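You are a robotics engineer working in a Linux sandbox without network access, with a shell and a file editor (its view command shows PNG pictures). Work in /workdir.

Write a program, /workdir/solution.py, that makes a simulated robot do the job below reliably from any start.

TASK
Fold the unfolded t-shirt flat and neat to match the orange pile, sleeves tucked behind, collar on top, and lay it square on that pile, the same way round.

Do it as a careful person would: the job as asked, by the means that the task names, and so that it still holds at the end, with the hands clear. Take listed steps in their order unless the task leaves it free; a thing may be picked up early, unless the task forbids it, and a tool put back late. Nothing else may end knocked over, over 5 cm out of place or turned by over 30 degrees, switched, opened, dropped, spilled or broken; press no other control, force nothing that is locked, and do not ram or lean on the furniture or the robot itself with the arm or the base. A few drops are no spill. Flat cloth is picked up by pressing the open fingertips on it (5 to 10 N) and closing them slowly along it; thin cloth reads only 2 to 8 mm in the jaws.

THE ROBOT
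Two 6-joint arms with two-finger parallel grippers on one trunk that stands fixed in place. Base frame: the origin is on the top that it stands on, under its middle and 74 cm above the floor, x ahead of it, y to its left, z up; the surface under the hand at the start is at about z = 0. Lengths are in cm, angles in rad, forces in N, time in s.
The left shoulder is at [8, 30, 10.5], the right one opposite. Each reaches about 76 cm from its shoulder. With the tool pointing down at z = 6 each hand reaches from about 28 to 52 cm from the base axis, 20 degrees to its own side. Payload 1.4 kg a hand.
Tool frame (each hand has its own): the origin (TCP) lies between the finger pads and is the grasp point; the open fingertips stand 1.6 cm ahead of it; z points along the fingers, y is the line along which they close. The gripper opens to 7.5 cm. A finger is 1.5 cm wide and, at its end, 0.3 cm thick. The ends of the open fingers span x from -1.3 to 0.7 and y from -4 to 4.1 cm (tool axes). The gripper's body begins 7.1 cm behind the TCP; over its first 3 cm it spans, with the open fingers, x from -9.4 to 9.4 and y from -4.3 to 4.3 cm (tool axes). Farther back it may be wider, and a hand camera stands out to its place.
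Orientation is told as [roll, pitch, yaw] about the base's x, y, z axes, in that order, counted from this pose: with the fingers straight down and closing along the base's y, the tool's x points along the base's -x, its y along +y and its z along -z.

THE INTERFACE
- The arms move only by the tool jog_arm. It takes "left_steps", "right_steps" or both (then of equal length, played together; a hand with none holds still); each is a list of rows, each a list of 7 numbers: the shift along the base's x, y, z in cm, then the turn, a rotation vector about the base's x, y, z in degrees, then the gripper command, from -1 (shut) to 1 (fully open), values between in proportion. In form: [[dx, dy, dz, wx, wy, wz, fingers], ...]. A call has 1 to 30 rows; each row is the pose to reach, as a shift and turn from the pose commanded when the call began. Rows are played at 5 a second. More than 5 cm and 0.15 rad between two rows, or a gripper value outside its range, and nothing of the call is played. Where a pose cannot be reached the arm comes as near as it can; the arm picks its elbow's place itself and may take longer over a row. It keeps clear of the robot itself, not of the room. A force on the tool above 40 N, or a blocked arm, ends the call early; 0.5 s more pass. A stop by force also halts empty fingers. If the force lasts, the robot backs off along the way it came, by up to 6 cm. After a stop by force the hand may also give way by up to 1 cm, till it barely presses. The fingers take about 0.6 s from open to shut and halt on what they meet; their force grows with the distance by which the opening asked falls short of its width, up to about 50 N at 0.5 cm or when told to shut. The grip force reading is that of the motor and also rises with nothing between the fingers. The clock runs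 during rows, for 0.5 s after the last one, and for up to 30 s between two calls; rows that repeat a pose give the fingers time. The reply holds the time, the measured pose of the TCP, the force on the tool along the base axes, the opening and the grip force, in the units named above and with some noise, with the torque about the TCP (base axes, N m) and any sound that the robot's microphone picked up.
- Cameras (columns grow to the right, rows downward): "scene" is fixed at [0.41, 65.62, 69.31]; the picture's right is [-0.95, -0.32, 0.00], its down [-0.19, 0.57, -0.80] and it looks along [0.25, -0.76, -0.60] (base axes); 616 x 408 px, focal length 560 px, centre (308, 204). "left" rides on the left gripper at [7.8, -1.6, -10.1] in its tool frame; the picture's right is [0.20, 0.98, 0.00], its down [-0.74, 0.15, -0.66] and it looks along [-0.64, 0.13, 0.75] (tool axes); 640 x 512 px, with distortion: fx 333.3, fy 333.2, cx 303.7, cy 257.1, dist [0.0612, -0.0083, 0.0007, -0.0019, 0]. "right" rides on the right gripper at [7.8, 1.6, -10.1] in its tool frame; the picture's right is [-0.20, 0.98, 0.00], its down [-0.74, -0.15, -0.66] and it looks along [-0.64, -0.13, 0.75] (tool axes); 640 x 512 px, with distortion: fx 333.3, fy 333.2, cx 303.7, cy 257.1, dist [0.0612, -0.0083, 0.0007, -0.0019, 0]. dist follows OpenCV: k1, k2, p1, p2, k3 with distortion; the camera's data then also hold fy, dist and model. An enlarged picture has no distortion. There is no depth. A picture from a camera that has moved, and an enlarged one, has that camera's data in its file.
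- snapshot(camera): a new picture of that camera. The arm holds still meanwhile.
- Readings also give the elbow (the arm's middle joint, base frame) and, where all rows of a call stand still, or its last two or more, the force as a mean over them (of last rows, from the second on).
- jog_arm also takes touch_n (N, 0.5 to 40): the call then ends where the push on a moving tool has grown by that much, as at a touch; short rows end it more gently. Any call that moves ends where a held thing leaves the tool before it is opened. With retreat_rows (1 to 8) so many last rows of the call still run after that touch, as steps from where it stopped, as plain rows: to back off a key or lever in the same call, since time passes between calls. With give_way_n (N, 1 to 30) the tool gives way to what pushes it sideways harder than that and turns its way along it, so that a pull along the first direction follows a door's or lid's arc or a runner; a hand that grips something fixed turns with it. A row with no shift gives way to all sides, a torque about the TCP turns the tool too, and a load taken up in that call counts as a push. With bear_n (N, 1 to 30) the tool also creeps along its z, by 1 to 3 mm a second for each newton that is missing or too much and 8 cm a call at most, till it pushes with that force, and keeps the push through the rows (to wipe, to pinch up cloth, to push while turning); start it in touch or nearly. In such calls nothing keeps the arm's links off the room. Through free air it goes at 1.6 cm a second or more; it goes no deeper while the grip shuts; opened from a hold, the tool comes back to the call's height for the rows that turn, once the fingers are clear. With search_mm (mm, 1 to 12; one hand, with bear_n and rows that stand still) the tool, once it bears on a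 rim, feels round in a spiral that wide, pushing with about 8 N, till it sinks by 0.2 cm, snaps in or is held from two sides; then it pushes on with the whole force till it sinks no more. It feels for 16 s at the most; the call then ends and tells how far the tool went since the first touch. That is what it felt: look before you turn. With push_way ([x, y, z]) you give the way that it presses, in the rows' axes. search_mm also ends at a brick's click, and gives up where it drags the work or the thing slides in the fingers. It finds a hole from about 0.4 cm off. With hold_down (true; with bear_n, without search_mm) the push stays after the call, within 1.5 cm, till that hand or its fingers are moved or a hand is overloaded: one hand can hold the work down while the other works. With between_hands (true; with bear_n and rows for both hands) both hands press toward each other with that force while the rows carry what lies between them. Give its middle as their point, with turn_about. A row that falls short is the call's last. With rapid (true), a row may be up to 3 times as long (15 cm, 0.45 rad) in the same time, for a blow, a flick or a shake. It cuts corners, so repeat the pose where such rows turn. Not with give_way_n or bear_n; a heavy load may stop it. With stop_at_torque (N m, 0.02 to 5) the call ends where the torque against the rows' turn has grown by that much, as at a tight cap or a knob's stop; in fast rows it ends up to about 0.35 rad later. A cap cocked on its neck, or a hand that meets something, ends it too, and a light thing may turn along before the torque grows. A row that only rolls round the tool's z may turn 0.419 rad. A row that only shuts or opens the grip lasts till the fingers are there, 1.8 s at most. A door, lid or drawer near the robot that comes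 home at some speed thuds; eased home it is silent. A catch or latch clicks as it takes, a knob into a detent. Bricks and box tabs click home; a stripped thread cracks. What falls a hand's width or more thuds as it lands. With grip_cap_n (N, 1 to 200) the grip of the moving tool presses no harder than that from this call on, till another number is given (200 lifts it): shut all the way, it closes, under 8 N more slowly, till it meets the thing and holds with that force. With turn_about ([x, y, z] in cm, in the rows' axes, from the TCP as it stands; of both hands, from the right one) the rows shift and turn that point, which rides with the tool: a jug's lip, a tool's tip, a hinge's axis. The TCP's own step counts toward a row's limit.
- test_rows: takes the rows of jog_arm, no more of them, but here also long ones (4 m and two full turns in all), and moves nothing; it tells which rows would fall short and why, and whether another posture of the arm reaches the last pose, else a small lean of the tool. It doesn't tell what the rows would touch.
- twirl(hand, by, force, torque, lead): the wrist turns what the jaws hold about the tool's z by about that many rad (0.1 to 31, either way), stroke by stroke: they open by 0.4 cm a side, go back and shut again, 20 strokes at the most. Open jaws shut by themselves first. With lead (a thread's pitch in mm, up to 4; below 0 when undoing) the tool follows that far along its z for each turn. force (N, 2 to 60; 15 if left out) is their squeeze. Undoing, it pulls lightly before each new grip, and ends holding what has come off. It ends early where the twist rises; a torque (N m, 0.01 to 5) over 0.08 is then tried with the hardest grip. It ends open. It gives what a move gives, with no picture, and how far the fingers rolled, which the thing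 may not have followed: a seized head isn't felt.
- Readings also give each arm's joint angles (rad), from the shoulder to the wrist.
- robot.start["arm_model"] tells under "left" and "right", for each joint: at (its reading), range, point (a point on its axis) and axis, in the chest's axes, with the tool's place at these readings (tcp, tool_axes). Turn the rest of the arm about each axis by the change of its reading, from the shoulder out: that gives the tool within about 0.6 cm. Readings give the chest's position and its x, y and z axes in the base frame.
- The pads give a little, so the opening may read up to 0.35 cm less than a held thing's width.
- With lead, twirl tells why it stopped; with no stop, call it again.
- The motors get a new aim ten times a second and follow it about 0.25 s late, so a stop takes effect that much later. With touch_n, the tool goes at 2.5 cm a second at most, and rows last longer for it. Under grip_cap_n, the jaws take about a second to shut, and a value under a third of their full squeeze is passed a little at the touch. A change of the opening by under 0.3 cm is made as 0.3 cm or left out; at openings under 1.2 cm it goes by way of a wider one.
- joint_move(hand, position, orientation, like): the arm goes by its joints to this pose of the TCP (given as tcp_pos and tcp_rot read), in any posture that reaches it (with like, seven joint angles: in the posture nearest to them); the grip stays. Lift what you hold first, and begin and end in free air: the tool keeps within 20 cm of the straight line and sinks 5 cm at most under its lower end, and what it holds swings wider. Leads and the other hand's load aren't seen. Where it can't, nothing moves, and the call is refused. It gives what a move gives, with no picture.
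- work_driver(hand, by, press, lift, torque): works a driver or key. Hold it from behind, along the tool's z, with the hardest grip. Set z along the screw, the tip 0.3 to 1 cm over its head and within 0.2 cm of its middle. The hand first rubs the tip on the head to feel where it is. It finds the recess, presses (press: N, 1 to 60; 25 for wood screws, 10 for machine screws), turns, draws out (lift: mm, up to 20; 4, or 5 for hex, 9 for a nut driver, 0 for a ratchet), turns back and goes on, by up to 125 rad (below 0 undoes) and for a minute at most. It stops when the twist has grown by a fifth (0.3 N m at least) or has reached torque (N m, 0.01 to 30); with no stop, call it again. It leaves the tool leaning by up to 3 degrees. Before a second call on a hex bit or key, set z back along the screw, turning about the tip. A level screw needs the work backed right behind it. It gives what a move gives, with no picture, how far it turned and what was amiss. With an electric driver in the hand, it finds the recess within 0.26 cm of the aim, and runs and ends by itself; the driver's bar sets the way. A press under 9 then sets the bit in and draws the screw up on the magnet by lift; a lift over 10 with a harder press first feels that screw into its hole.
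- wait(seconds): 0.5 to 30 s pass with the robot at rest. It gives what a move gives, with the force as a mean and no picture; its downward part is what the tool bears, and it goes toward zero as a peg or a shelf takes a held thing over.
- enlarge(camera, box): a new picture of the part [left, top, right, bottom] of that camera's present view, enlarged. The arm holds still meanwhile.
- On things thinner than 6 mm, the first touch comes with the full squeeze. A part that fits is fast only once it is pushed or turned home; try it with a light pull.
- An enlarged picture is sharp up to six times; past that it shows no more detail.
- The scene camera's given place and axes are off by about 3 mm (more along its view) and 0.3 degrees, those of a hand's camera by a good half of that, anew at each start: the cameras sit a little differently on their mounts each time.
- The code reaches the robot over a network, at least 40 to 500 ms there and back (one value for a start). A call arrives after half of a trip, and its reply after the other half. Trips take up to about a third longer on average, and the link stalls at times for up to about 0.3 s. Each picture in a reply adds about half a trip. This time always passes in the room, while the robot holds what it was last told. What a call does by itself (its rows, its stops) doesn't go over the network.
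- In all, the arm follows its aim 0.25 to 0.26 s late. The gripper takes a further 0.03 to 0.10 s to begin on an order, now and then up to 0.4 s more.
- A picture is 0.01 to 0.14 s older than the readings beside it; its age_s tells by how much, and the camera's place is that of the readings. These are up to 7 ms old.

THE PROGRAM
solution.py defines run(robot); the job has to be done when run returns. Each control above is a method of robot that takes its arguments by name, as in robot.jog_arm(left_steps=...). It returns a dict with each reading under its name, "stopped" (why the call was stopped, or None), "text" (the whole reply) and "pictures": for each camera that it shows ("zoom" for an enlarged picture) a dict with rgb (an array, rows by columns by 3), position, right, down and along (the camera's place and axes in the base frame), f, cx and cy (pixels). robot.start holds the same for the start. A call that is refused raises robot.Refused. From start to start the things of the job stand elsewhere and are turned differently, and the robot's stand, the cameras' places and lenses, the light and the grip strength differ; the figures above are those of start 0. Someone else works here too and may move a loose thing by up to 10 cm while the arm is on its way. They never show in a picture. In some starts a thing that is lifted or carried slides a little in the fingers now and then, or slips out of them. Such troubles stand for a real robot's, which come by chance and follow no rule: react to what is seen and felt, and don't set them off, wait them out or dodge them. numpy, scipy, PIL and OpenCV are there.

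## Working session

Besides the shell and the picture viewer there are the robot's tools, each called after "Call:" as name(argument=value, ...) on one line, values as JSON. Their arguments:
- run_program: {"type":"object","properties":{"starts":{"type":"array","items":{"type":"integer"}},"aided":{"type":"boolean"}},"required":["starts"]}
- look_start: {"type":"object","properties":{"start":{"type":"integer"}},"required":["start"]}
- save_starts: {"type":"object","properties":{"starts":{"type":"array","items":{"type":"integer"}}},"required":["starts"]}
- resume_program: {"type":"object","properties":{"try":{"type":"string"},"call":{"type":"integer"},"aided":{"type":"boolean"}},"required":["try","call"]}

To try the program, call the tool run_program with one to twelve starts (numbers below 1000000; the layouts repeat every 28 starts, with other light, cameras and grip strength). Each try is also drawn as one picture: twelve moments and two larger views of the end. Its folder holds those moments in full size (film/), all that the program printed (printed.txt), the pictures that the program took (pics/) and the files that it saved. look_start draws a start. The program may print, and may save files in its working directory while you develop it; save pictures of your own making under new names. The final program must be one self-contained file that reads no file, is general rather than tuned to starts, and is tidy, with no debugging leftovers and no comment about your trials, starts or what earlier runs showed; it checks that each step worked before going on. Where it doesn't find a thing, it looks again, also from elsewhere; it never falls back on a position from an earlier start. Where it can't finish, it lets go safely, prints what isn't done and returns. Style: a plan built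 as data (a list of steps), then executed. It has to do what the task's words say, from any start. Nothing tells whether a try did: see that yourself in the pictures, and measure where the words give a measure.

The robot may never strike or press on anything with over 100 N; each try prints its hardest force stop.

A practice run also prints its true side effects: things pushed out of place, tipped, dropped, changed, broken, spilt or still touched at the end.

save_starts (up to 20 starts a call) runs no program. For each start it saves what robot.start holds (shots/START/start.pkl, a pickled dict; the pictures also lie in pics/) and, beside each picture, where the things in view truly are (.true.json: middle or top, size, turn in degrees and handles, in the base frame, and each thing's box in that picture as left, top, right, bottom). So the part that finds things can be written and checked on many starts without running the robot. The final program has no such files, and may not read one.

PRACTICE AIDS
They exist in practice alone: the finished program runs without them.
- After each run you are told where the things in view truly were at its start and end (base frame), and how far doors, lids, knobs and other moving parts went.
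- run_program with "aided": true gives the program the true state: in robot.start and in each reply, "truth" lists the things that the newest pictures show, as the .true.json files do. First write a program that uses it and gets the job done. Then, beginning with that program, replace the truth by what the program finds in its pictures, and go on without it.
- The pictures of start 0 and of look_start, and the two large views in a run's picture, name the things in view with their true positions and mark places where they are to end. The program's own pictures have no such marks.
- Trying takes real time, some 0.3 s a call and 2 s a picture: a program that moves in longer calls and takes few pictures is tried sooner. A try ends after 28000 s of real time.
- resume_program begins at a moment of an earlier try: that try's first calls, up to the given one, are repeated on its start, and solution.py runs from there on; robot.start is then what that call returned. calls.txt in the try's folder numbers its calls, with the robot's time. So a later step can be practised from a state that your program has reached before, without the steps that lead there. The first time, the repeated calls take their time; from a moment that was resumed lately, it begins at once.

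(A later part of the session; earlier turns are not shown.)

View /tmp/m.png

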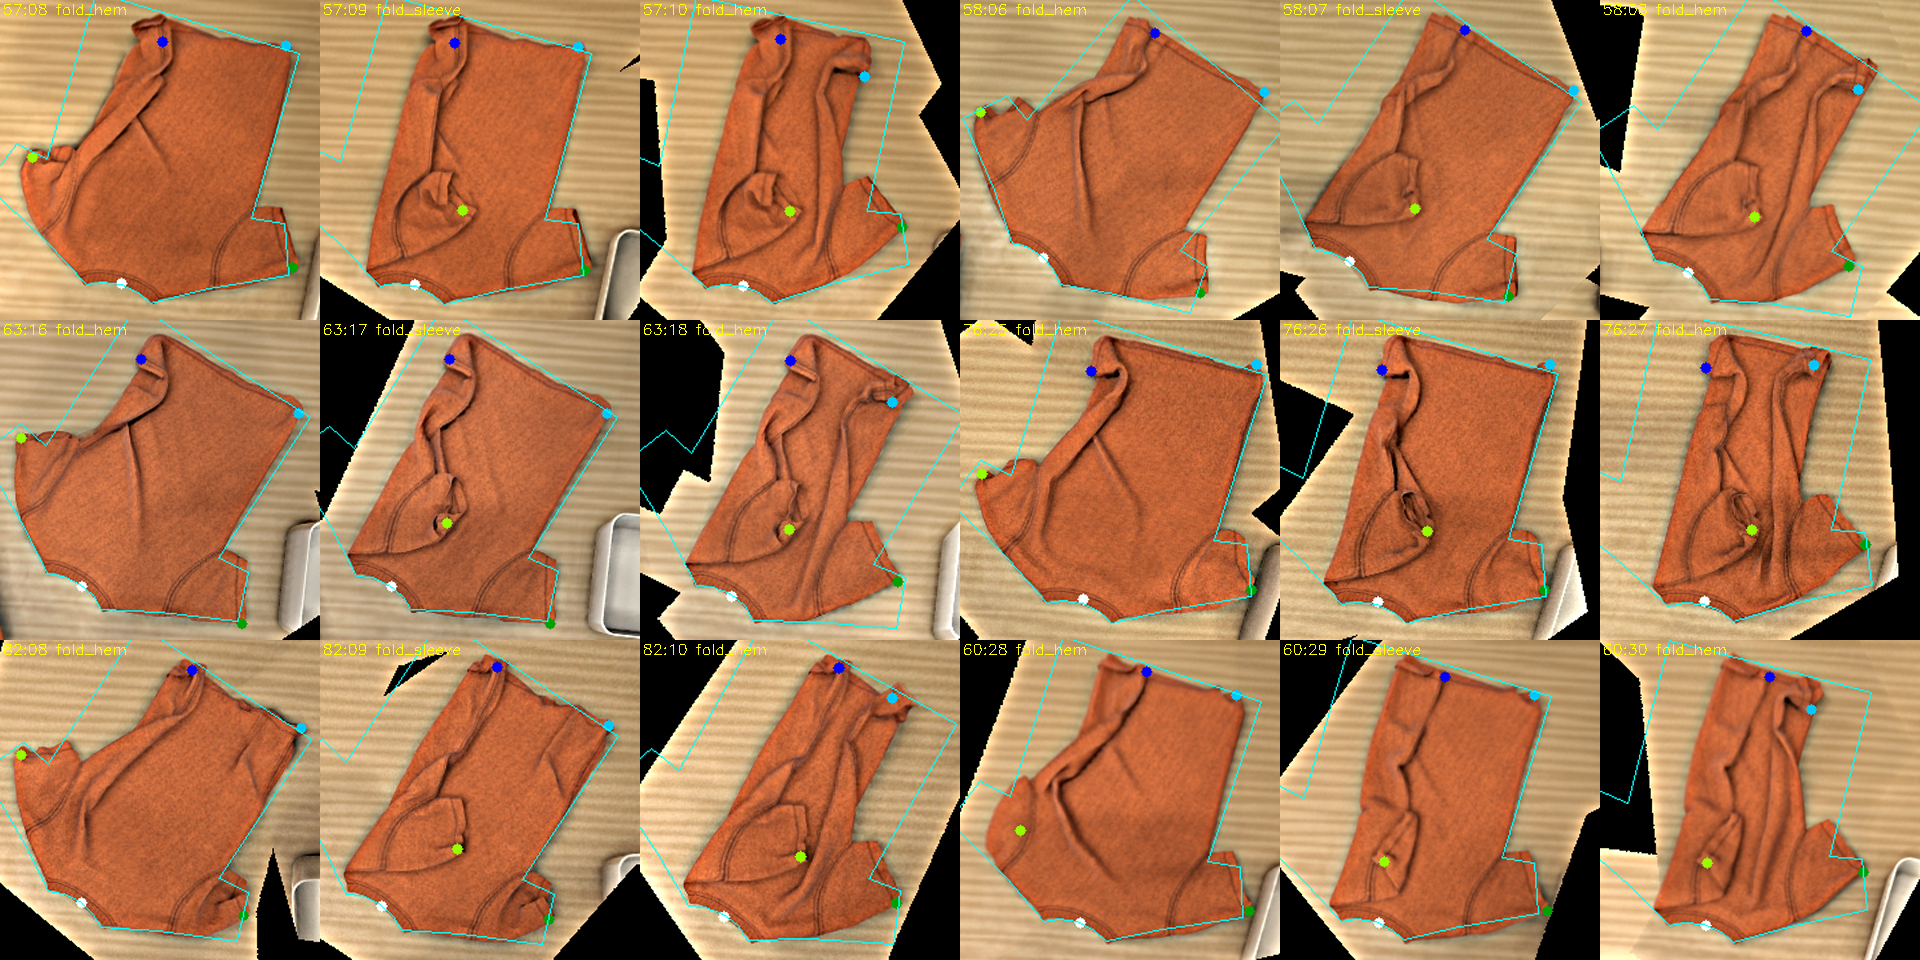

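```bash
cd /workdir && wc -l src/*.py && cat src/a_kin.py src/b_arms.py
```

```text
  139 src/a_kin.py
  264 src/b_arms.py
  250 src/c_view.py
  194 src/d_table.py
  101 src/e_shirt.py
  307 src/f_job.py
   52 src/g_plan.py
   90 src/x_dev.py
 1397 total
"""Folds the crumpled t-shirt and lays it on the orange pile."""
from collections import namedtuple
from contextlib import contextmanager, suppress
from functools import cached_property

import cv2
import numpy as np
from scipy.ndimage import binary_fill_holes, map_coordinates
from scipy.optimize import least_squares
from scipy.spatial import cKDTree
from scipy.spatial.transform import Rotation as Rot


class Trouble(Exception):
    """A step did not work."""


def unit(deg):
    return np.array([np.cos(np.radians(deg)), np.sin(np.radians(deg))])


def bearing(v):
    return float(np.degrees(np.arctan2(v[1], v[0])))


def wrap(deg, period=360.0):
    return (deg + period / 2) % period - period / 2


def length(v):
    return np.linalg.norm(v, axis=-1)


def at(xy, z):
    return np.array([xy[0], xy[1], z], float)


def spun(points, deg):
    c, s = unit(deg)
    return np.asarray(points, float) @ np.array([[c, s], [-s, c]])


def axes(close, point=(0.0, 0.0, -1.0)):
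    """Tool axes with the fingers along `point`, closing as nearly as may be along the bearing `close`."""
    z = np.asarray(point, float) / length(point)
    y = at(unit(close), 0)
    y = y - z * (y @ z)
    y /= length(y)
    return np.c_[np.cross(y, z), y, z]


def turned(R, about, deg):
    return Rot.from_rotvec(np.asarray(about, float) * deg, degrees=True).as_matrix() @ R


# ------------------------------------------------------------------------------------------------ the arms

LEFT, RIGHT = "left", "right"
HANDS = (LEFT, RIGHT)
OTHER = {LEFT: RIGHT, RIGHT: LEFT}
SIDE = {LEFT: 1.0, RIGHT: -1.0}
FOOT = {h: np.array([6.0, 30.0 * SIDE[h], 10.5]) for h in HANDS}
UP = np.array([0.0, 0.0, 1.0])
DOWN = np.diag([-1.0, 1.0, -1.0])
LINKS, CRANK = np.array([26.4, 25.22, 7.4]), 0.24
TIP = np.array([4.4, 0.0, 18.23])           # the finger tips from the wrist, in tool axes
TIP_AHEAD = 1.6                             # the finger tips from the TCP
ERRORS = 12                                 # how many errors of an arm are calibrated
Q_LO = np.array([-2.55, -1.53, 0.04, -1.53, -1.53, -2.05])
Q_HI = np.array([2.55, 2.05, 3.05, 1.53, 1.53, 2.05])
# Balls (x, y, z, radius) that fill the left hand, from the finger tips in tool axes; the right one is its mirror image.
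HAND_BALLS = np.array([[-4.4, 0, -18.2, 3.6], [-4.4, 0, -13.5, 3.4], [-7.5, 3, -9.5, 2.6], [-7.5, -3, -9.5, 2.6],
                       [-2, 3, -9.2, 2.6], [-2, -3, -9.2, 2.6], [4, -0.8, -12.2, 1.6], [8.5, -1.7, -12.3, 2.1],
                       [-1.2, 2.6, -6.2, 2.0], [-1.2, -2.6, -6.2, 2.0], [-0.6, 2.0, -3.3, 1.4], [-0.6, -2.0, -3.3, 1.4],
                       [-0.3, 1.6, -0.9, 0.9], [-0.3, -1.6, -0.9, 0.9]])
RADII = np.r_[4.5, 4.0, 4.0, 5.0, 5.0, 4.0, 4.0, 4.0, 3.9, HAND_BALLS[:, 3]]
IS_FINGER = np.arange(len(RADII)) >= len(RADII) - 6


def wrist_axes(W):
    """Tool axes in the arm's own plane for rows of (pitch, roll, spin)."""
    return Rot.from_euler("YXZ", W).as_matrix() @ DOWN


class Arm:
    """One arm's kinematics. `error` holds by how much its six joints are misread, and shifts of its hand and foot."""

    def __init__(self, h):
        self.h, self.foot, self.error = h, FOOT[h], np.zeros(ERRORS)

    def chain(self, Q):
        """Shoulder, elbow and both wrist joints; the slopes of the links; the turn of the arm's plane."""
        slope = np.c_[Q[:, 1], Q[:, 1] + Q[:, 2] - CRANK, Q[:, 1:4].sum(1)]
        plane = Rot.from_euler("z", Q[:, :1]).as_matrix()
        out = plane[:, None, :, 0]
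        limbs = (np.sin(slope)[..., None] * out + np.cos(slope)[..., None] * UP) * LINKS[:, None]
        return self.foot + np.cumsum(np.concatenate([2 * out, limbs], 1), 1), slope, plane

    def pose(self, Q, error=None):
        """The true finger tips and tool axes for joint readings, or for rows of readings or of errors."""
        error = self.error if error is None else error
        true = Q + error[..., :6]
        rows = np.atleast_2d(true)
        joints, slope, plane = self.chain(rows)
        R = plane @ wrist_axes(np.c_[slope[:, 2] - np.pi, rows[:, 4:]])
        tip = joints[:, 3] + R @ TIP + (plane @ error[..., 6:9, None])[..., 0] + error[..., 9:]
        return (tip, R) if true.ndim == 2 else (tip[0], R[0])

    def read_pose(self, Q):
        return self.pose(Q, np.zeros(ERRORS))

    def balls(self, Q):
        """The middles of balls that fill the arm and its hand, for rows of joint readings."""
        Q = np.atleast_2d(Q)
        joints, slope, plane = self.chain(Q + self.error[:6])
        shoulder, elbow, fore, wrist = joints.transpose(1, 0, 2)
        toward = lambda angle: np.sin(angle)[:, None] * plane[:, :, 0] + np.cos(angle)[:, None] * UP
        crank = elbow + 6.0 * toward(slope[:, 1] - 1.33)
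        arm = [shoulder, (2 * shoulder + elbow) / 3, (shoulder + 2 * elbow) / 3, elbow, (2 * crank + elbow) / 3,
               (2 * crank + fore) / 3, (crank + 2 * fore) / 3, fore, wrist + 6.0 * toward(slope[:, 2] - np.pi / 2)]
        tip, R = self.pose(Q)
        hand = tip[:, None] + (HAND_BALLS[:, :3] * [1, SIDE[self.h], 1]) @ R.transpose(0, 2, 1)
        return np.concatenate([np.stack(arm, 1), hand], 1)

    def joints_for(self, tip, W):
        """Joint readings that put the finger tips at `tip` for rows of wrist angles, and by how much they fall short."""
        offset = wrist_axes(W) @ TIP + self.error[6:9]
        d = tip - self.foot - self.error[9:]
        far = np.hypot(d[0], d[1])
        aside = np.arcsin(np.clip(offset[:, 1] / far, -1, 1))
        last = W[:, 0] + np.pi
        r = far * np.cos(aside) - offset[:, 0] - 2.0 - LINKS[2] * np.sin(last)
        z = d[2] - offset[:, 2] - LINKS[2] * np.cos(last)
        c = np.clip((r * r + z * z - LINKS[0] ** 2 - LINKS[1] ** 2) / (2 * LINKS[0] * LINKS[1]), -1, 1)
        bend = np.arccos(c)
        lift = np.arctan2(r, z) - np.arctan2(LINKS[1] * np.sin(bend), LINKS[0] + LINKS[1] * c)
        Q = np.c_[np.arctan2(d[1], d[0]) - aside, lift, bend + CRANK, last - lift - bend - CRANK, W[:, 1:]]
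        short = np.maximum(0, np.hypot(r, z) + 0.6 - LINKS[0] - LINKS[1]) + np.maximum(0, np.abs(offset[:, 1]) + 1 - far)
        return Q - self.error[:6], short


# How much it matters that a hand keeps its x, y and z axes: one from which cloth hangs may spin, or hinge along an edge.
FIRM, LOOSE, HINGED = (0.0, 1.0, 1.0), (0.0, 0.05, 1.0), (2.0, 0.0, 0.3)


class Arms:
    """Plans and plays the moves of both arms, clear of each other and of the room."""

    def __init__(self, robot):
        self.robot, self.last = robot, robot.start
        self.arm = {h: Arm(h) for h in HANDS}
        self.gap = {h: 7.5 for h in HANDS}
        self.walls = (70.0, -44.0)           # largest x, smallest y
        self.room = None                     # tells how far points are from the things that stand on the table
        self.rng = np.random.default_rng(0)

    def joints(self, h):
        j = self.last[h + "_joint angles"]
        return np.array([-SIDE[h] * j[0], j[1], j[3], j[4], SIDE[h] * (j[5] - np.pi / 2), SIDE[h] * j[6]])

    def pose(self, h):
        return self.arm[h].pose(self.joints(h))

    def tip(self, h):
        return self.pose(h)[0]

    def balls(self, h, q=None):
        return self.arm[h].balls(self.joints(h) if q is None else q)[0]

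    def holds(self, h):
        return self.gap[h] == 0 and self.last[h + "_finger_gap"] > 0.1

    def crowding(self, balls, others):
        """By how many cm, summed, each row of balls comes too near the room or the other arm."""
        x, y, z = balls[:, 1:].transpose(2, 0, 1)
        r = RADII[1:]
        short = np.maximum(0, r + 1.2 - z) * ~IS_FINGER[1:] + np.maximum(0, x + r + 1 - self.walls[0])
        short += np.maximum(0, self.walls[1] + r + 1 - y) + np.maximum(0, r + 7 - np.hypot(np.maximum(x, 0), y))
        if self.room:
            air = self.room(balls[:, 1:]) - r + IS_FINGER[1:] * 0.8
            short += 0.3 * np.maximum(0, 2.5 - air) + 2 * np.maximum(0, 1.0 - air)
        own = length(balls[:, 9:, None] - balls[:, None, :3]) - RADII[9:, None] - RADII[:3]
        apart = length(balls[:, :, None] - others) - RADII[:, None] - RADII
        return short.sum(1) + np.maximum(0, 1.0 - own.min((1, 2))) + 2 * np.maximum(0, 3.0 - apart.min((1, 2)))

    def solve(self, h, tip, want, others=None, near=None, level=False, stiff=FIRM):
        """Joint angles that bring the finger tips to `tip` with axes like `want`; also their cost and their fault."""
        arm, others = self.arm[h], self.balls(OTHER[h]) if others is None else others
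        if near is None:
            best = Rot.from_matrix(turned(want, UP, -bearing(tip - arm.foot)) @ DOWN).as_euler("YXZ")
        else:
            true = near + arm.error[:6]
            best = np.r_[true[1:4].sum() - np.pi, true[4:]]
        for spread in (0.6, 0.4, 0.2, 0.1, 0.04, 0.015) if near is None else (0.2, 0.1, 0.04, 0.015):
            W = best + np.r_[np.zeros((1, 3)), self.rng.standard_normal((140, 3)) * spread]
            W[:, 1:] = np.clip(W[:, 1:] - arm.error[4:6], Q_LO[4:] + 0.04, Q_HI[4:] - 0.04) + arm.error[4:6]
            Q, fault = arm.joints_for(tip, W)
            fault += 20 * np.maximum(0, np.maximum(Q_LO + 0.04 - Q, Q - Q_HI + 0.04)).sum(1)
            fault += self.crowding(arm.balls(Q), others)
            R = arm.pose(Q)[1]
            cost = fault + (1 - (R * want).sum(1)) @ stiff
            if level:
                cost += 60 * R[:, 2, 1] ** 2
            if near is not None:
                cost += 0.1 * ((Q - near) ** 2).sum(1)
            i = int(np.argmin(cost))
            best = W[i]
        return np.clip(Q[i], Q_LO + 0.02, Q_HI - 0.02), cost[i], fault[i]

    def jog(self, rows, **options):
        steps = {h + "_steps": np.array(r, float).tolist() for h, r in rows.items()}
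        self.last = self.robot.jog_arm(**steps, **options)

    def rows(self, h, Q):
        """Rows for jog_arm from where the hand is through the joint angles Q, each within the allowed step."""
        tip0, R0 = self.arm[h].read_pose(self.joints(h))
        shift, turn, rows = np.zeros(3), Rot.identity(), []
        for tip, R in zip(*self.arm[h].read_pose(Q)):
            step = tip - tip0 - TIP_AHEAD * (R[:, 2] - R0[:, 2]) - shift
            shift = shift + step * min(1, 4.9 / max(length(step), 1e-9))
            step = (Rot.from_matrix(R @ R0.T) * turn.inv()).as_rotvec()
            turn = Rot.from_rotvec(step * min(1, 0.148 / max(length(step), 1e-9))) * turn
            rows.append([*shift, *turn.as_rotvec(degrees=True), self.gap[h] / 3.75 - 1])
        return rows

    def play(self, paths, speed, hold=0, **options):
        """Moves through rows of joint angles, cut into even steps, at `speed` cm/s at most. False if it was stopped."""
        ways = {h: np.vstack([self.joints(h), Q]) for h, Q in paths.items()}
        n = len(next(iter(ways.values())))
        along = lambda Q, t: np.stack([np.interp(t, np.arange(n), q) for q in Q.T], 1)
        fine = np.linspace(0, n - 1, 12 * (n - 1) + 1)
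        need = np.full(len(fine) - 1, 1e-6)
        for h, Q in ways.items():
            tip, R = self.arm[h].pose(along(Q, fine))
            turn = Rot.from_matrix(R[1:] @ R[:-1].transpose(0, 2, 1)).magnitude()
            need = np.maximum(need, np.maximum(length(np.diff(tip, axis=0)) * 5 / speed, turn / 0.135))
        clock = np.r_[0, np.cumsum(need)]
        times = np.interp(np.linspace(0, clock[-1], int(np.ceil(clock[-1])) + 1)[1:], clock, fine)
        times = np.r_[times, times[-1:].repeat(hold)]
        for part in np.array_split(times, int(np.ceil(len(times) / 30))):
            self.jog({h: self.rows(h, along(Q, part)) for h, Q in ways.items()}, **options)
            if self.last["stopped"]:
                return False
        return True

    def route(self, keys, start=None, stiff=FIRM):
        """Joint angles along straight lines through keys {hand: (tip, axes)}, and the worst fault on the way."""
        q = {h: self.joints(h) for h in HANDS} | (start or {})
        was = {h: self.arm[h].pose(q[h]) for h in keys[0]}
        paths, worst = {h: [] for h in was}, 0.0
        for key in keys:
            spin = {h: Rot.from_matrix(key[h][1] @ was[h][1].T).as_rotvec() for h in was}
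            n = int(max(max(length(key[h][0] - was[h][0]) / 6, length(spin[h]) / 0.4) for h in was)) + 1
            for t in np.arange(1, n + 1) / n:
                for h, (tip, R) in was.items():
                    want = Rot.from_rotvec(spin[h] * t).as_matrix() @ R
                    q[h], _, fault = self.solve(h, tip + t * (key[h][0] - tip), want,
                                                self.balls(OTHER[h], q[OTHER[h]]), q[h], stiff=stiff)
                    paths[h].append(q[h])
                worst = max(worst, fault)
            was = key
        return paths, worst

    def carry(self, keys, speed=15.0, hold=0, stiff=FIRM, **options):
        paths, worst = self.route(keys, stiff=stiff)
        if worst > 4.0:
            raise Trouble("a move would not keep clear")
        if not self.play(paths, speed, hold, **options):
            raise Trouble("a move was stopped: " + str(self.last["stopped"]))

    def reach(self, h, goal, speed=24.0, hold=0):
        """Goes by the joints through free air, by way of one more posture where the direct way is not clear."""
        arm, start, others = self.arm[h], self.joints(h), self.balls(OTHER[h])
        ends = arm.pose(np.array([start, goal]))[0]
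        t = np.linspace(0, 1, 9)[1:, None]
        vias = np.r_[np.zeros((1, 6)), self.rng.standard_normal((150, 6)) * [0.4, 0.4, 0.4, 0.4, 0.2, 0.1]]
        vias = np.clip((start + goal) / 2 + vias, Q_LO + 0.04, Q_HI - 0.04)
        costs = []
        for via in vias:
            Q = np.r_[start + t * (via - start), via + t * (goal - via)]
            tips = arm.pose(Q)[0]
            floor = np.minimum((ends[:, 2] - 1 + 0.7 * length(tips[:, None, :2] - ends[:, :2])).min(1), TRAVEL_HEIGHT)
            fault = (self.crowding(arm.balls(Q), others) + np.maximum(0, floor - tips[:, 2])).sum()
            costs.append(fault + 3 * (length(via - start) + length(goal - via)))
            if fault == 0 and len(costs) == 1:
                break
        if not self.play({h: [vias[int(np.argmin(costs))], goal]}, speed, hold):
            raise Trouble("the arm was stopped on its way")

    def go(self, h, tip, close, point=(0.0, 0.0, -1.0), hold=0):
        options = [self.solve(h, np.asarray(tip, float), axes(c, point)) for c in (close, close + 180)]
        self.reach(h, min(options, key=lambda o: o[1])[0], hold=hold)

    def park(self, h):
        self.go(h, (32, 36 * SIDE[h], 22), 90)

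    def open(self, hands, gap=3.0):
        self.gap.update({h: gap for h in hands})
        self.jog({h: [[0, 0, 0, 0, 0, 0, gap / 3.75 - 1]] for h in hands})

    def shift(self, hands, by, speed=15.0):
        self.carry([{h: (self.tip(h) + by, self.pose(h)[1]) for h in hands}], speed)

    def let_go(self, hands, up=9.0, gap=3.0):
        self.open(hands, gap)
        self.shift(hands, UP * up, 20.0)

    def release(self):
        """Sets down what the hands hold, opens them, and takes them up and apart, as far as that can be done."""
        holding = [h for h in HANDS if self.holds(h)]
        with self.heedless():
            with suppress(Trouble, self.robot.Refused):
                if holding:
                    self.shift(holding, UP * min(0, TUB_HEIGHT + 2 - min(self.tip(h)[2] for h in holding)))
            for h in HANDS:
                with suppress(Trouble, self.robot.Refused):
                    self.open([h], 4.0)
                    if self.tip(h)[2] < TRAVEL_HEIGHT:
                        self.shift([h], UP * 9)
        with suppress(Trouble, self.robot.Refused):
            self.park(RIGHT)

    @contextmanager
    def heedless(self):
        """Lets the hands come as near to the things on the table as they are told."""
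        room, self.room = self.room, None
        try:
            yield
        finally:
            self.room = room

    def grasp_plan(self, h, tip, close, later=None, others=None, point=-UP):
        """Cost, fault and posture of the best pinch that closes along `close` and can go on to a (place, bearing)."""
        options, spin = [], 0.0
        if later:
            spin = wrap(later[1] - close) - bearing(later[0] - FOOT[h][:2]) + bearing(tip - FOOT[h])
        for c in (close, close + 180):
            q, cost, fault = self.solve(h, tip, axes(c, point), others, level=True)
            options.append((cost + max(0, abs(q[5] + np.radians(spin)) - 1.7), fault, q))
        return min(options, key=lambda o: o[0])

    def pair_plan(self, spots):
        """Postures in which both hands pinch their (place, closing bearing) at once, leaning apart if they are close."""
        across, plans = at(spots[LEFT][0] - spots[RIGHT][0], 0), []
        for lean in (0.5, 0.3, 0.1, 0.75) if length(across) < 20 else (0.0,):
            q, costs, faults, others = {}, {}, {}, np.full((len(RADII), 3), 500.0)
            for h in (RIGHT, LEFT, RIGHT):
                point = (lean if h == RIGHT else -0.5 * (lean > 0)) * across / length(across) - UP
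                costs[h], faults[h], q[h] = self.grasp_plan(h, at(spots[h][0], 1.2), *spots[h][1:], others=others, point=point)
                others = self.balls(h, q[h])
            plans.append((sum(costs.values()) + (lean - 0.5) ** 2, max(faults.values()), q))
            if plans[-1][0] < 0.1:
                break
        return min(plans, key=lambda plan: plan[0])

    def hover(self, postures, gap, height=7.0):
        """Brings open hands down from above to these postures."""
        for h, q in postures.items():
            tip, R = self.arm[h].pose(q)
            self.gap[h] = gap
            self.reach(h, self.solve(h, tip + UP * height, R, near=q)[0])
        self.play({h: [q] for h, q in postures.items()}, 12.0, hold=1)

    def pinch(self, spots, gap=3.5, z=0.0):
        """Pinches cloth at spots {hand: (place, closing bearing)}, pressing on it as the fingers shut."""
        if len(spots) == 2:
            _, fault, postures = self.pair_plan(spots)
        else:
            (h, spot), = spots.items()
            _, fault, q = self.grasp_plan(h, at(spot[0], z + 1.2), *spot[1:])
            postures = {h: q}
        if fault > 1.5:
            raise Trouble("the place to pinch is out of reach")
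        for wider in (0.0, 0.8, 1.6):
            empty = {h: postures[h] for h in HANDS if h in postures and not self.holds(h)}
            self.hover(empty, gap + wider, 3.0 if wider else 7.0)
            self.press_and_shut(list(empty))
            if all(self.holds(h) for h in postures):
                return
            self.open([h for h in postures if not self.holds(h)], gap + wider)
        raise Trouble("the pinch caught nothing")

    def press_and_shut(self, hands, force=7.0):
        steps = [1.0] * 5 + [0.75, 0.5, 0.0]
        rows = {h: [[0, 0, 0, 0, 0, 0, self.gap[h] * s / 3.75 - 1] for s in steps] for h in hands}
        self.jog(rows, bear_n=force, push_way=[0, 0, -1])
        self.gap.update({h: 0 for h in hands})

    def spread_out(self, hands, gap, force=3.0):
        """Undoes a pinch: presses the cloth down, opens the fingers along it, and lifts them."""
        self.jog({h: [[0, 0, 0, 0, 0, 0, g / 3.75 - 1] for g in [0] * 6 + [gap]] for h in hands},
                 bear_n=force, push_way=[0, 0, -1])
        self.gap.update({h: gap for h in hands})
        self.shift(hands, UP * 9, 12.0)

    def swung(self, h, tip):
        """The finger tips at `tip`, with the axes that the hand has there if its wrist stays as it is."""
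        was, R = self.pose(h)
        return tip, turned(R, UP, bearing(tip - FOOT[h]) - bearing(was - FOOT[h]))


TUB_HEIGHT = 7.0
TRAVEL_HEIGHT = 12.0
```

```bash
cd /workdir && cat src/f_job.py
```

```text
# ------------------------------------------------------------------------------------------------ the job

WIDTH = 17.4                                # to which the sides are folded in; the last fold spreads them again
CUFF, SKIRT = 15.0, 34.5                    # how far below the collar the sleeves and the sides are taken to fold them in
NAPE = 7.0                                  # about how far from the middle the collar end is taken
BITE = 4.2                                  # the opening for that: enough to catch the folded-in shoulders too
PACK_HEIGHT = 2.5
PATIENCE = 2400.0                           # after that many seconds, a fold is no longer undone for small flaws


class Job:
    """The steps of the job. Each looks whether it has worked, and raises Trouble if not."""

    def __init__(self, robot):
        self.arms = Arms(robot)
        self.table = Table(self.arms)
        self.where = self.shirt = self.flat = self.pack = None
        self.held_at, self.grasps, self.missed = FOOT[LEFT][:2], 0, []

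    def require(self, good, passable, trouble):
        if not (good or passable and self.arms.last["time"] > PATIENCE):
            raise Trouble(trouble)

    def look(self, z=0.6, near=None):
        try:
            found = self.table.find_shirt(self.where, z)
        except Trouble:
            found = self.table.find_shirt(Box((38, 20), 0, (60, 110)).cells(), z)
        self.shirt = Shirt(*found, near)
        self.where = grown(self.shirt.mask, 2.0)
        return self.shirt

    def survey(self):
        self.where = length(GRID - self.table.survey()) < 15

    def find_pile(self):
        self.table.find_pile()

    def take_out(self):
        """Takes the shirt from the tub, reaching a little deeper each time, unless it lies on the table already."""
        arms = self.arms
        cells = GRID[self.look(6.0).mask]
        if np.mean(sample(self.table.clearance, cells) > 3.5) > 0.2:
            return
        middle, z = cells.mean(0), max(5.0 - 1.2 * self.grasps, 2.5)
        self.grasps += 1
        with arms.heedless():
            arms.hover({LEFT: arms.grasp_plan(LEFT, at(middle, z), 90 + bearing(middle - FOOT[LEFT][:2]))[2]}, 6.5, 10.0)
            arms.open([LEFT], 0)
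            arms.shift([LEFT], UP * 12)
        if not arms.holds(LEFT):
            raise Trouble("the grasp caught nothing")
        self.trail(40.0)

    def trail(self, lift=20.0):
        """Lifts the shirt with the left hand and lays it out in a line, lowest point first."""
        arms = self.arms
        line = self.table.place([(s, t) for s in range(0, 56, 5) for t in (-9, 9)],
                                [([RIGHT], (0, 0), 56), ([LEFT], (0, 0), 56), ([LEFT], (52, 0), 56)], range(75, 106, 5))
        start, end = line.outside([(-3, 0), (53, 0)])
        up = [at(arms.tip(LEFT), lift), at(start, DIAGONAL + 3)]
        arms.carry([{LEFT: arms.swung(LEFT, p)} for p in up], 20.0, hold=3, stiff=LOOSE)
        self.held_at, self.where = end, Box(line.outside((27, 0)), line.heading, (62, 26)).cells()
        arms.carry([{LEFT: arms.swung(LEFT, at(end, 2.5))}], 18.0, stiff=LOOSE)
        arms.let_go([LEFT], gap=4.5)

    def ends(self):
        """The end of the trailed shirt that hung lowest, and the other one."""
        lowest = self.shirt.farthest(self.held_at)
        return lowest, self.shirt.farthest(lowest)

    def next_hold(self):
        """Where to take the shirt next. An open one comes to lie face down if taken by the side that is then left."""
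        shirt, edge = self.shirt, self.shirt.edge
        point = self.ends()[0]
        if shirt.is_open:
            side = [1, -1 if shirt.face_up else 1]
            hem, sleeve = (shirt.corner(HALF[i] * side) for i in (7, 4))
            shows = length(hem - shirt.frame.outside(HALF[7] * side)) < 9
            point = hem if shows and (shirt.face_up or area(shirt.mask) > 1170) else sleeve
        edge = edge[(sample(self.table.clearance, edge) > 3.5) & (length(edge - FOOT[LEFT][:2]) < 61)]
        for near in edge[np.argsort(length(edge - point))][::10]:
            place, close = shirt.tip(near)
            untried = all(length(place - missed) > 4 for missed in self.missed)
            if untried and self.arms.grasp_plan(LEFT, at(place, 1.2), close)[1] < 0.7:
                return place, close
        raise Trouble("no edge of the shirt lies clear on the table")

    def draw_out(self):
        """Hangs the shirt from its lowest point until it lies stretched from a sleeve to a corner of the hem."""
        self.look()
        for enough in (47, 47, 45, 43, 43):
            hold = self.next_hold()
            self.missed.append(hold[0])
            self.arms.pinch({LEFT: hold}, 4.0)
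            self.missed.clear()
            self.trail()
            self.look()
            if length(np.subtract(*self.ends())) > enough:
                return
        raise Trouble("the shirt stays bunched")

    def lay(self, frame, width, drop):
        """Lifts the edge that both hands hold, stretches it, and lays the shirt out along the frame's heading."""
        arms = self.arms
        (left, _), (right, _) = poses = [arms.pose(h) for h in HANDS]
        now, was = (left + right)[:2] / 2, bearing(left - right)
        turn = wrap(frame.heading + 90 - was, 180)

        def key(middle, z, done=1.0):
            across = unit(was + done * turn) * width / 2
            return {h: (at(middle + SIDE[h] * across, z), turned(R, UP, done * turn)) for h, (_, R) in zip(HANDS, poses)}

        start, stiff = frame.outside((drop, 0)), HINGED if width < 35 else LOOSE
        up = [key((2 * now + start) / 3, drop * 0.6, 0.5), key((now + 2 * start) / 3, drop + 6), key(start, drop + 2)]
        down = [key(start + t * (frame.middle - start), drop + 2 - (drop - 0.5) * t ** 1.2) for t in (0.25, 0.5, 0.75, 1)]
        arms.carry(up, 18.0, hold=3, stiff=stiff)
        arms.carry(down, 15.0, stiff=stiff)
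        self.held_at = frame.outside((-100, 0))
        arms.let_go(HANDS, gap=4.0)
        arms.park(RIGHT)

    def spread(self):
        """Lays the shirt down by its two ends, which opens its top part."""
        spots = {h: self.shirt.tip(p) for h, p in zip((RIGHT, LEFT), sorted(self.ends(), key=lambda p: p[1]))}
        frame = self.table.place([(0, -27), (0, 0), (0, 27), (15, -18), (15, 18), (29, -12), (29, 0), (29, 12)],
                                 [([RIGHT], (1, 24), 56), ([LEFT], (1, 24), 60), ([LEFT], (1, -24), 56),
                                  ([LEFT], (28, -8), 56), ([RIGHT], (28, 8), 56)], range(165, 196, 5))
        self.arms.pinch(spots, 4.0)
        self.where = Box(frame.outside((13, 0)), frame.heading, (38, 58)).cells()
        self.lay(frame, length(spots[LEFT][0] - spots[RIGHT][0]), 30.0)
        if not self.look().is_open:
            raise Trouble("the shirt did not fall open")
        if self.shirt.face_up:
            raise Trouble("the shirt lies face up")

    def lay_flat(self):
        """Holds the shirt up by its shoulders and lays it face down, with the collar toward the robot."""
        frame = self.table.place(np.concatenate([part[0].reshape(-1, 2)[::3] for part in (NECK, SLEEVES, SIDES, HEM)]),
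                                 [([RIGHT], (2, -NAPE), 58), ([LEFT], (2, NAPE), 58), ([LEFT], SHOULDER, 58),
                                  ([RIGHT], SHOULDER * [1, -1], 60), ([RIGHT], (LENGTH, -SHOULDER[1]), 70),
                                  ([RIGHT], (30, -NAPE), 67), ([LEFT], (SKIRT, 15), 56), (HANDS, (SKIRT, -15), 56)],
                                 range(-35, 16, 5))
        held = SHOULDER[0] + INSET
        for passes in range(3):
            places = {h: SHOULDER * [1, SIDE[h]] if passes else self.shirt.bare_shoulder(SIDE[h]) for h in HANDS}
            self.arms.pinch({h: (*self.shirt.grip(p, 0, 1.4), (frame.outside(p), frame.heading))
                             for h, p in places.items()}, 3.2)
            width = max(length(self.arms.tip(LEFT) - self.arms.tip(RIGHT)), length(places[LEFT] - places[RIGHT]) - 0.7)
            middle = (held, (places[LEFT] + places[RIGHT])[1] / 2)
            self.where = grown(filled(frame.outside(PATTERN)), 2.0)
            self.lay(Box(frame.outside(middle), frame.heading, (0, 0)), width + 0.8, LENGTH - held)
            shirt = self.look(near=frame)
            if shirt.face_up or area(shirt.mask) < 1150:
                raise Trouble("the shirt does not lie open and face down")
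            self.flat = shirt.frame
            body = filled(shirt.frame.outside(PATTERN)) & (shirt.frame.inside(GRID)[..., 0] > 19)
            missing, sleeve = area(body & ~grown(shirt.mask, 2.0)), np.abs(shirt.span(CUFF - 2)).min()
            if shirt.is_open and missing < 12 and sleeve > 17.3:
                return
        self.require(False, shirt.is_open and missing < 40, "the shirt does not lie flat")

    def flip(self, side, level, travel, ahead, rise, height):
        """Pinches a side's edge at a level of the shirt, turns it over like a page, and lets go of it farther in."""
        arms, frame = self.arms, self.shirt.frame
        held = edge = max(side * self.shirt.span(level))
        while held > edge - 5 and sample(self.table.clearance, frame.outside([(level, side * (held - INSET))])) < 4.5:
            held -= 0.3
        start, end = frame.outside([(level, side * (held - INSET)), (level + ahead, side * (2 * edge - travel - held + INSET))])
        way = bearing(end - start)
        h = min(HANDS, key=lambda h: max(length(p - FOOT[h][:2]) for p in (start, end)) + 8 * (h == RIGHT))
        if h == RIGHT:
            arms.park(LEFT)
        arms.pinch({h: (start, way)}, 3.0)
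        R, keys = arms.pose(h)[1], []
        for angle in np.linspace(0, np.pi, 7)[1:]:
            t = (1 - np.cos(angle)) / 2
            z = 0.5 + (height - 0.5) * t + rise * length(end - start) / 2 * np.sin(angle)
            keys.append({h: (at(start + t * (end - start), z), turned(R, at(unit(way + 90), 0), 40 * t))})
        arms.carry(keys, 10.0, hold=1)
        arms.open([h], 3.5)
        tip, R = arms.pose(h)
        arms.carry([{h: (tip + at(unit(way) * ahead, up), R)} for ahead, up in ((2, 2), (3, 8))])
        if h == RIGHT:
            arms.park(RIGHT)
        shirt = self.look(near=frame)
        shirt.frame = Box(shirt.frame.middle, self.flat.heading, (0, 0))
        return max(side * shirt.span(level))

    def fold_hem(self, side):
        """Folds the lower part of one side onto the back. A flap of less than 6 cm would spring open again."""
        for _ in range(2):
            edge = max(side * self.shirt.span(SKIRT))
            if self.flip(side, SKIRT, 2 * np.clip(edge - WIDTH / 2, 6.3, 7.5), 0.0, 0.8, 1.8) < WIDTH / 2 + 3:
                return
        raise Trouble("the side does not stay folded in")

    def fold_sleeve(self, side, last):
        """Folds a sleeve onto the back, allowing for what is crumpled of it; the last one to the shirt's width."""
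        far, edge = np.sort(side * self.shirt.span(CUFF))
        fold = WIDTH / 2 + last * np.clip(far + WIDTH / 2, -1, 1)
        lies_free = sample(self.table.clearance, self.shirt.frame.outside([(CUFF, side * edge)]))[0] > 3
        travel = 2 * (edge - fold) + 0.5 + 0.8 * np.clip(22 - edge, 0, 4) * lies_free
        if self.flip(side, CUFF, travel, -1.8, 0.6, 2.0 + 0.8 * last) > fold + 3:
            raise Trouble("the sleeve did not stay folded in")

    def check_strip(self):
        spans = np.array([self.shirt.span(level) for level in range(7, 38, 3)])
        widths, bend = spans[:, 1] - spans[:, 0], np.abs(spans.mean(1) - spans.mean()).max()
        self.require(widths.max() < WIDTH + 3 and widths[:6].mean() > WIDTH - 1.7 and bend < 2.0,
                     widths.max() < WIDTH + 5, "the folded sides are not straight")

    def hem_ahead(self, strip):
        """How far along the strip its hem lies, as the hands see it while they hold the collar above it."""
        steps, ends, slants = np.arange(26, 48, CELL), [], []
        lines = strip.outside(np.stack(np.broadcast_arrays(steps, np.arange(-7, 7.5)[:, None]), -1))
        for p in map(self.table.snapshot, HANDS):
            orange, wood, clear = (sample(m, lines) > 0.5 for m in p.from_above(p.orange, p.wood, p.clear, z=0.8))
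            for line, edge in zip(lines, (orange & clear)[:, :-8] & ~orange[:, 1:-7] & (wood & clear)[:, 8:]):
                if edge.any():
                    ends.append(steps[np.flatnonzero(edge)[-1]])
                    slants.append(length(line[np.flatnonzero(edge)[-1]] - p.eye[:2]) / p.eye[2])
        return float(np.median(np.array(ends)[np.argsort(slants)[:15]])) if len(ends) > 2 else None

    def fold_in_half(self):
        """Carries the collar end over to the hem with both hands. Lifting it draws the hem nearer."""
        arms, shirt = self.arms, self.shirt
        box = Box.around(shirt.mask, shirt.frame.heading)
        strip = shirt.frame = Box(box.outside((box.inside(shirt.frame.middle)[0], 0)), box.heading, (0, 0))
        right, left = shirt.span(6.0)
        across = {h: (left + right) / 2 + SIDE[h] * max((left - right) / 2 - 2.2, 6.5) for h in HANDS}
        held = np.mean([shirt.span(t, 1)[0] for t in across.values()]) + BITE / 2
        arms.pinch({h: (strip.outside((held, across[h])), strip.heading) for h in HANDS}, BITE)
        was = {h: arms.pose(h)[1] for h in HANDS}

        def key(ahead, z):
            return {h: (at(strip.outside((ahead, across[h] + 0.3 * SIDE[h])), z), was[h]) for h in HANDS}

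        arms.carry([key(held + s, z) for s, z in ((0, 3), (2, 12), (5, 20), (16, 17))], 10.0, 2, HINGED)
        end = (self.hem_ahead(strip) or shirt.span(0, 1)[1] - 5.5) - held + 2.0
        arms.carry([key(end - 10, 13), key(end - 2.5, 7), key(end, 2.5)], 8.0, hold=1, stiff=HINGED)
        arms.open(HANDS, 3.0)
        arms.carry([key(end + 4.5, 3), key(end + 4, 12)], 10.0, stiff=HINGED)
        arms.park(RIGHT)
        self.pack = Box(strip.outside((end + held - 7, 0)), strip.heading, (22, WIDTH))

    def check_pack(self):
        view, mask = self.table.find_stack(self.pack, PACK_HEIGHT, self.table.pile.cells(3.0))
        self.pack, self.where = Box.around(mask, self.pack.heading), grown(mask, 2.0)
        flaws = self.table.flaws(self.pack, view, mask)
        self.require(not flaws, "print" not in flaws, "the folded shirt is wrong in its " + " and ".join(flaws))

    def stack(self):
        """Draws the folded shirt onto the pile by a corner of its fold, which leads the way."""
        arms, pack, pile = self.arms, self.pack, self.table.pile
        corner = (pack.size / 2 - 2.3) * [-1, 1]
        start, goal, turn = pack.outside(corner), pile.outside(corner), wrap(pile.heading - pack.heading)
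        self.held_at = start
        arms.pinch({LEFT: (start, pack.heading + 50, (goal, pile.heading + 50))}, 4.5, 0.5)
        R, bend, keys = arms.pose(LEFT)[1], pile.outside(-1.6 * corner), []
        for t in np.linspace(0, 1, 12)[1:]:
            point = (1 - t) ** 3 * start + 3 * t * (1 - t) * bend + t ** 3 * goal
            off_pile = length(np.maximum(np.abs(pile.inside(point)) - pile.size / 2, 0))
            z = min(np.interp(off_pile, [1, 11], [10, 3]), 6 + 0.45 * length(goal - point))
            keys.append({LEFT: (at(point, z), turned(R, UP, turn * min(1, 2 * t)))})
        try:
            arms.carry(keys, 9.0, hold=1)
        finally:
            self.held_at = arms.tip(LEFT)[:2]
        arms.spread_out([LEFT], 5.2)

    def square_up(self):
        """Looks how far the shirt overhangs the pile on each side, and draws it into the middle."""
        arms, pack, pile = self.arms, self.pack, self.table.pile
        for pulls_left in (2, 1, 0):
            view, mask = self.table.find_stack(pile, PILE_HEIGHT + 1.3)
            edge = pile.inside(outline(mask))
            back, front = np.maximum(np.percentile(edge, [6, 94], axis=0) * [[-1], [1]] - pile.size / 2, 0)
            bare = np.maximum(back + front - (pack.size - pile.size), 0)
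            off = (front - back + np.clip(front - back, -bare, bare)) / 2
            if length(off) < 1.4 or length(off) > 8 or not pulls_left:
                break
            way = -off / length(off)
            spot = off + way * np.min((pack.size / 2 - 2.3) / np.maximum(np.abs(way), 1e-6))
            start, self.held_at = pile.outside([spot, spot - off])
            arms.pinch({LEFT: (start, pile.heading + bearing(way) + 90)}, 4.5, PILE_HEIGHT + 0.5)
            R = arms.pose(LEFT)[1]
            arms.carry([{LEFT: (at(p, PILE_HEIGHT + 2.5), R)} for p in (start, self.held_at)], 5.0, hold=1)
            arms.spread_out([LEFT], 5.2)
        both = Box.around(mask, pile.heading)
        overhang = (np.abs(edge) - pile.size / 2).max()
        flaws = self.table.flaws(both, view, mask, 1.5) + ["place"] * int(length(off) > 2.2 or overhang > 3.2)
        self.require(not flaws, True, "the shirt on the pile is wrong in its " + " and ".join(flaws))
        print(f"The shirt, {pack.size[0]:.1f} by {pack.size[1]:.1f} cm, lies {length(off):.1f} cm from the middle of the pile "
              f"of {pile.size[0]:.1f} by {pile.size[1]:.1f} cm and overhangs it by {overhang:.1f} cm at most.")
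        if flaws:
            print("Not done: the shirt on the pile is still wrong in its", " and ".join(flaws))

    def take_back(self):
        """Takes the shirt off the pile again, by the place where it was last held."""
        on_pile = (np.abs(self.table.pile.inside(self.held_at)) < self.table.pile.size / 2 + 4).all()
        if on_pile:
            self.arms.pinch({LEFT: (self.held_at, self.table.pile.heading + 50)}, 4.5, PILE_HEIGHT + 0.5)
            self.trail(45.0)
            self.table.find_pile()
```

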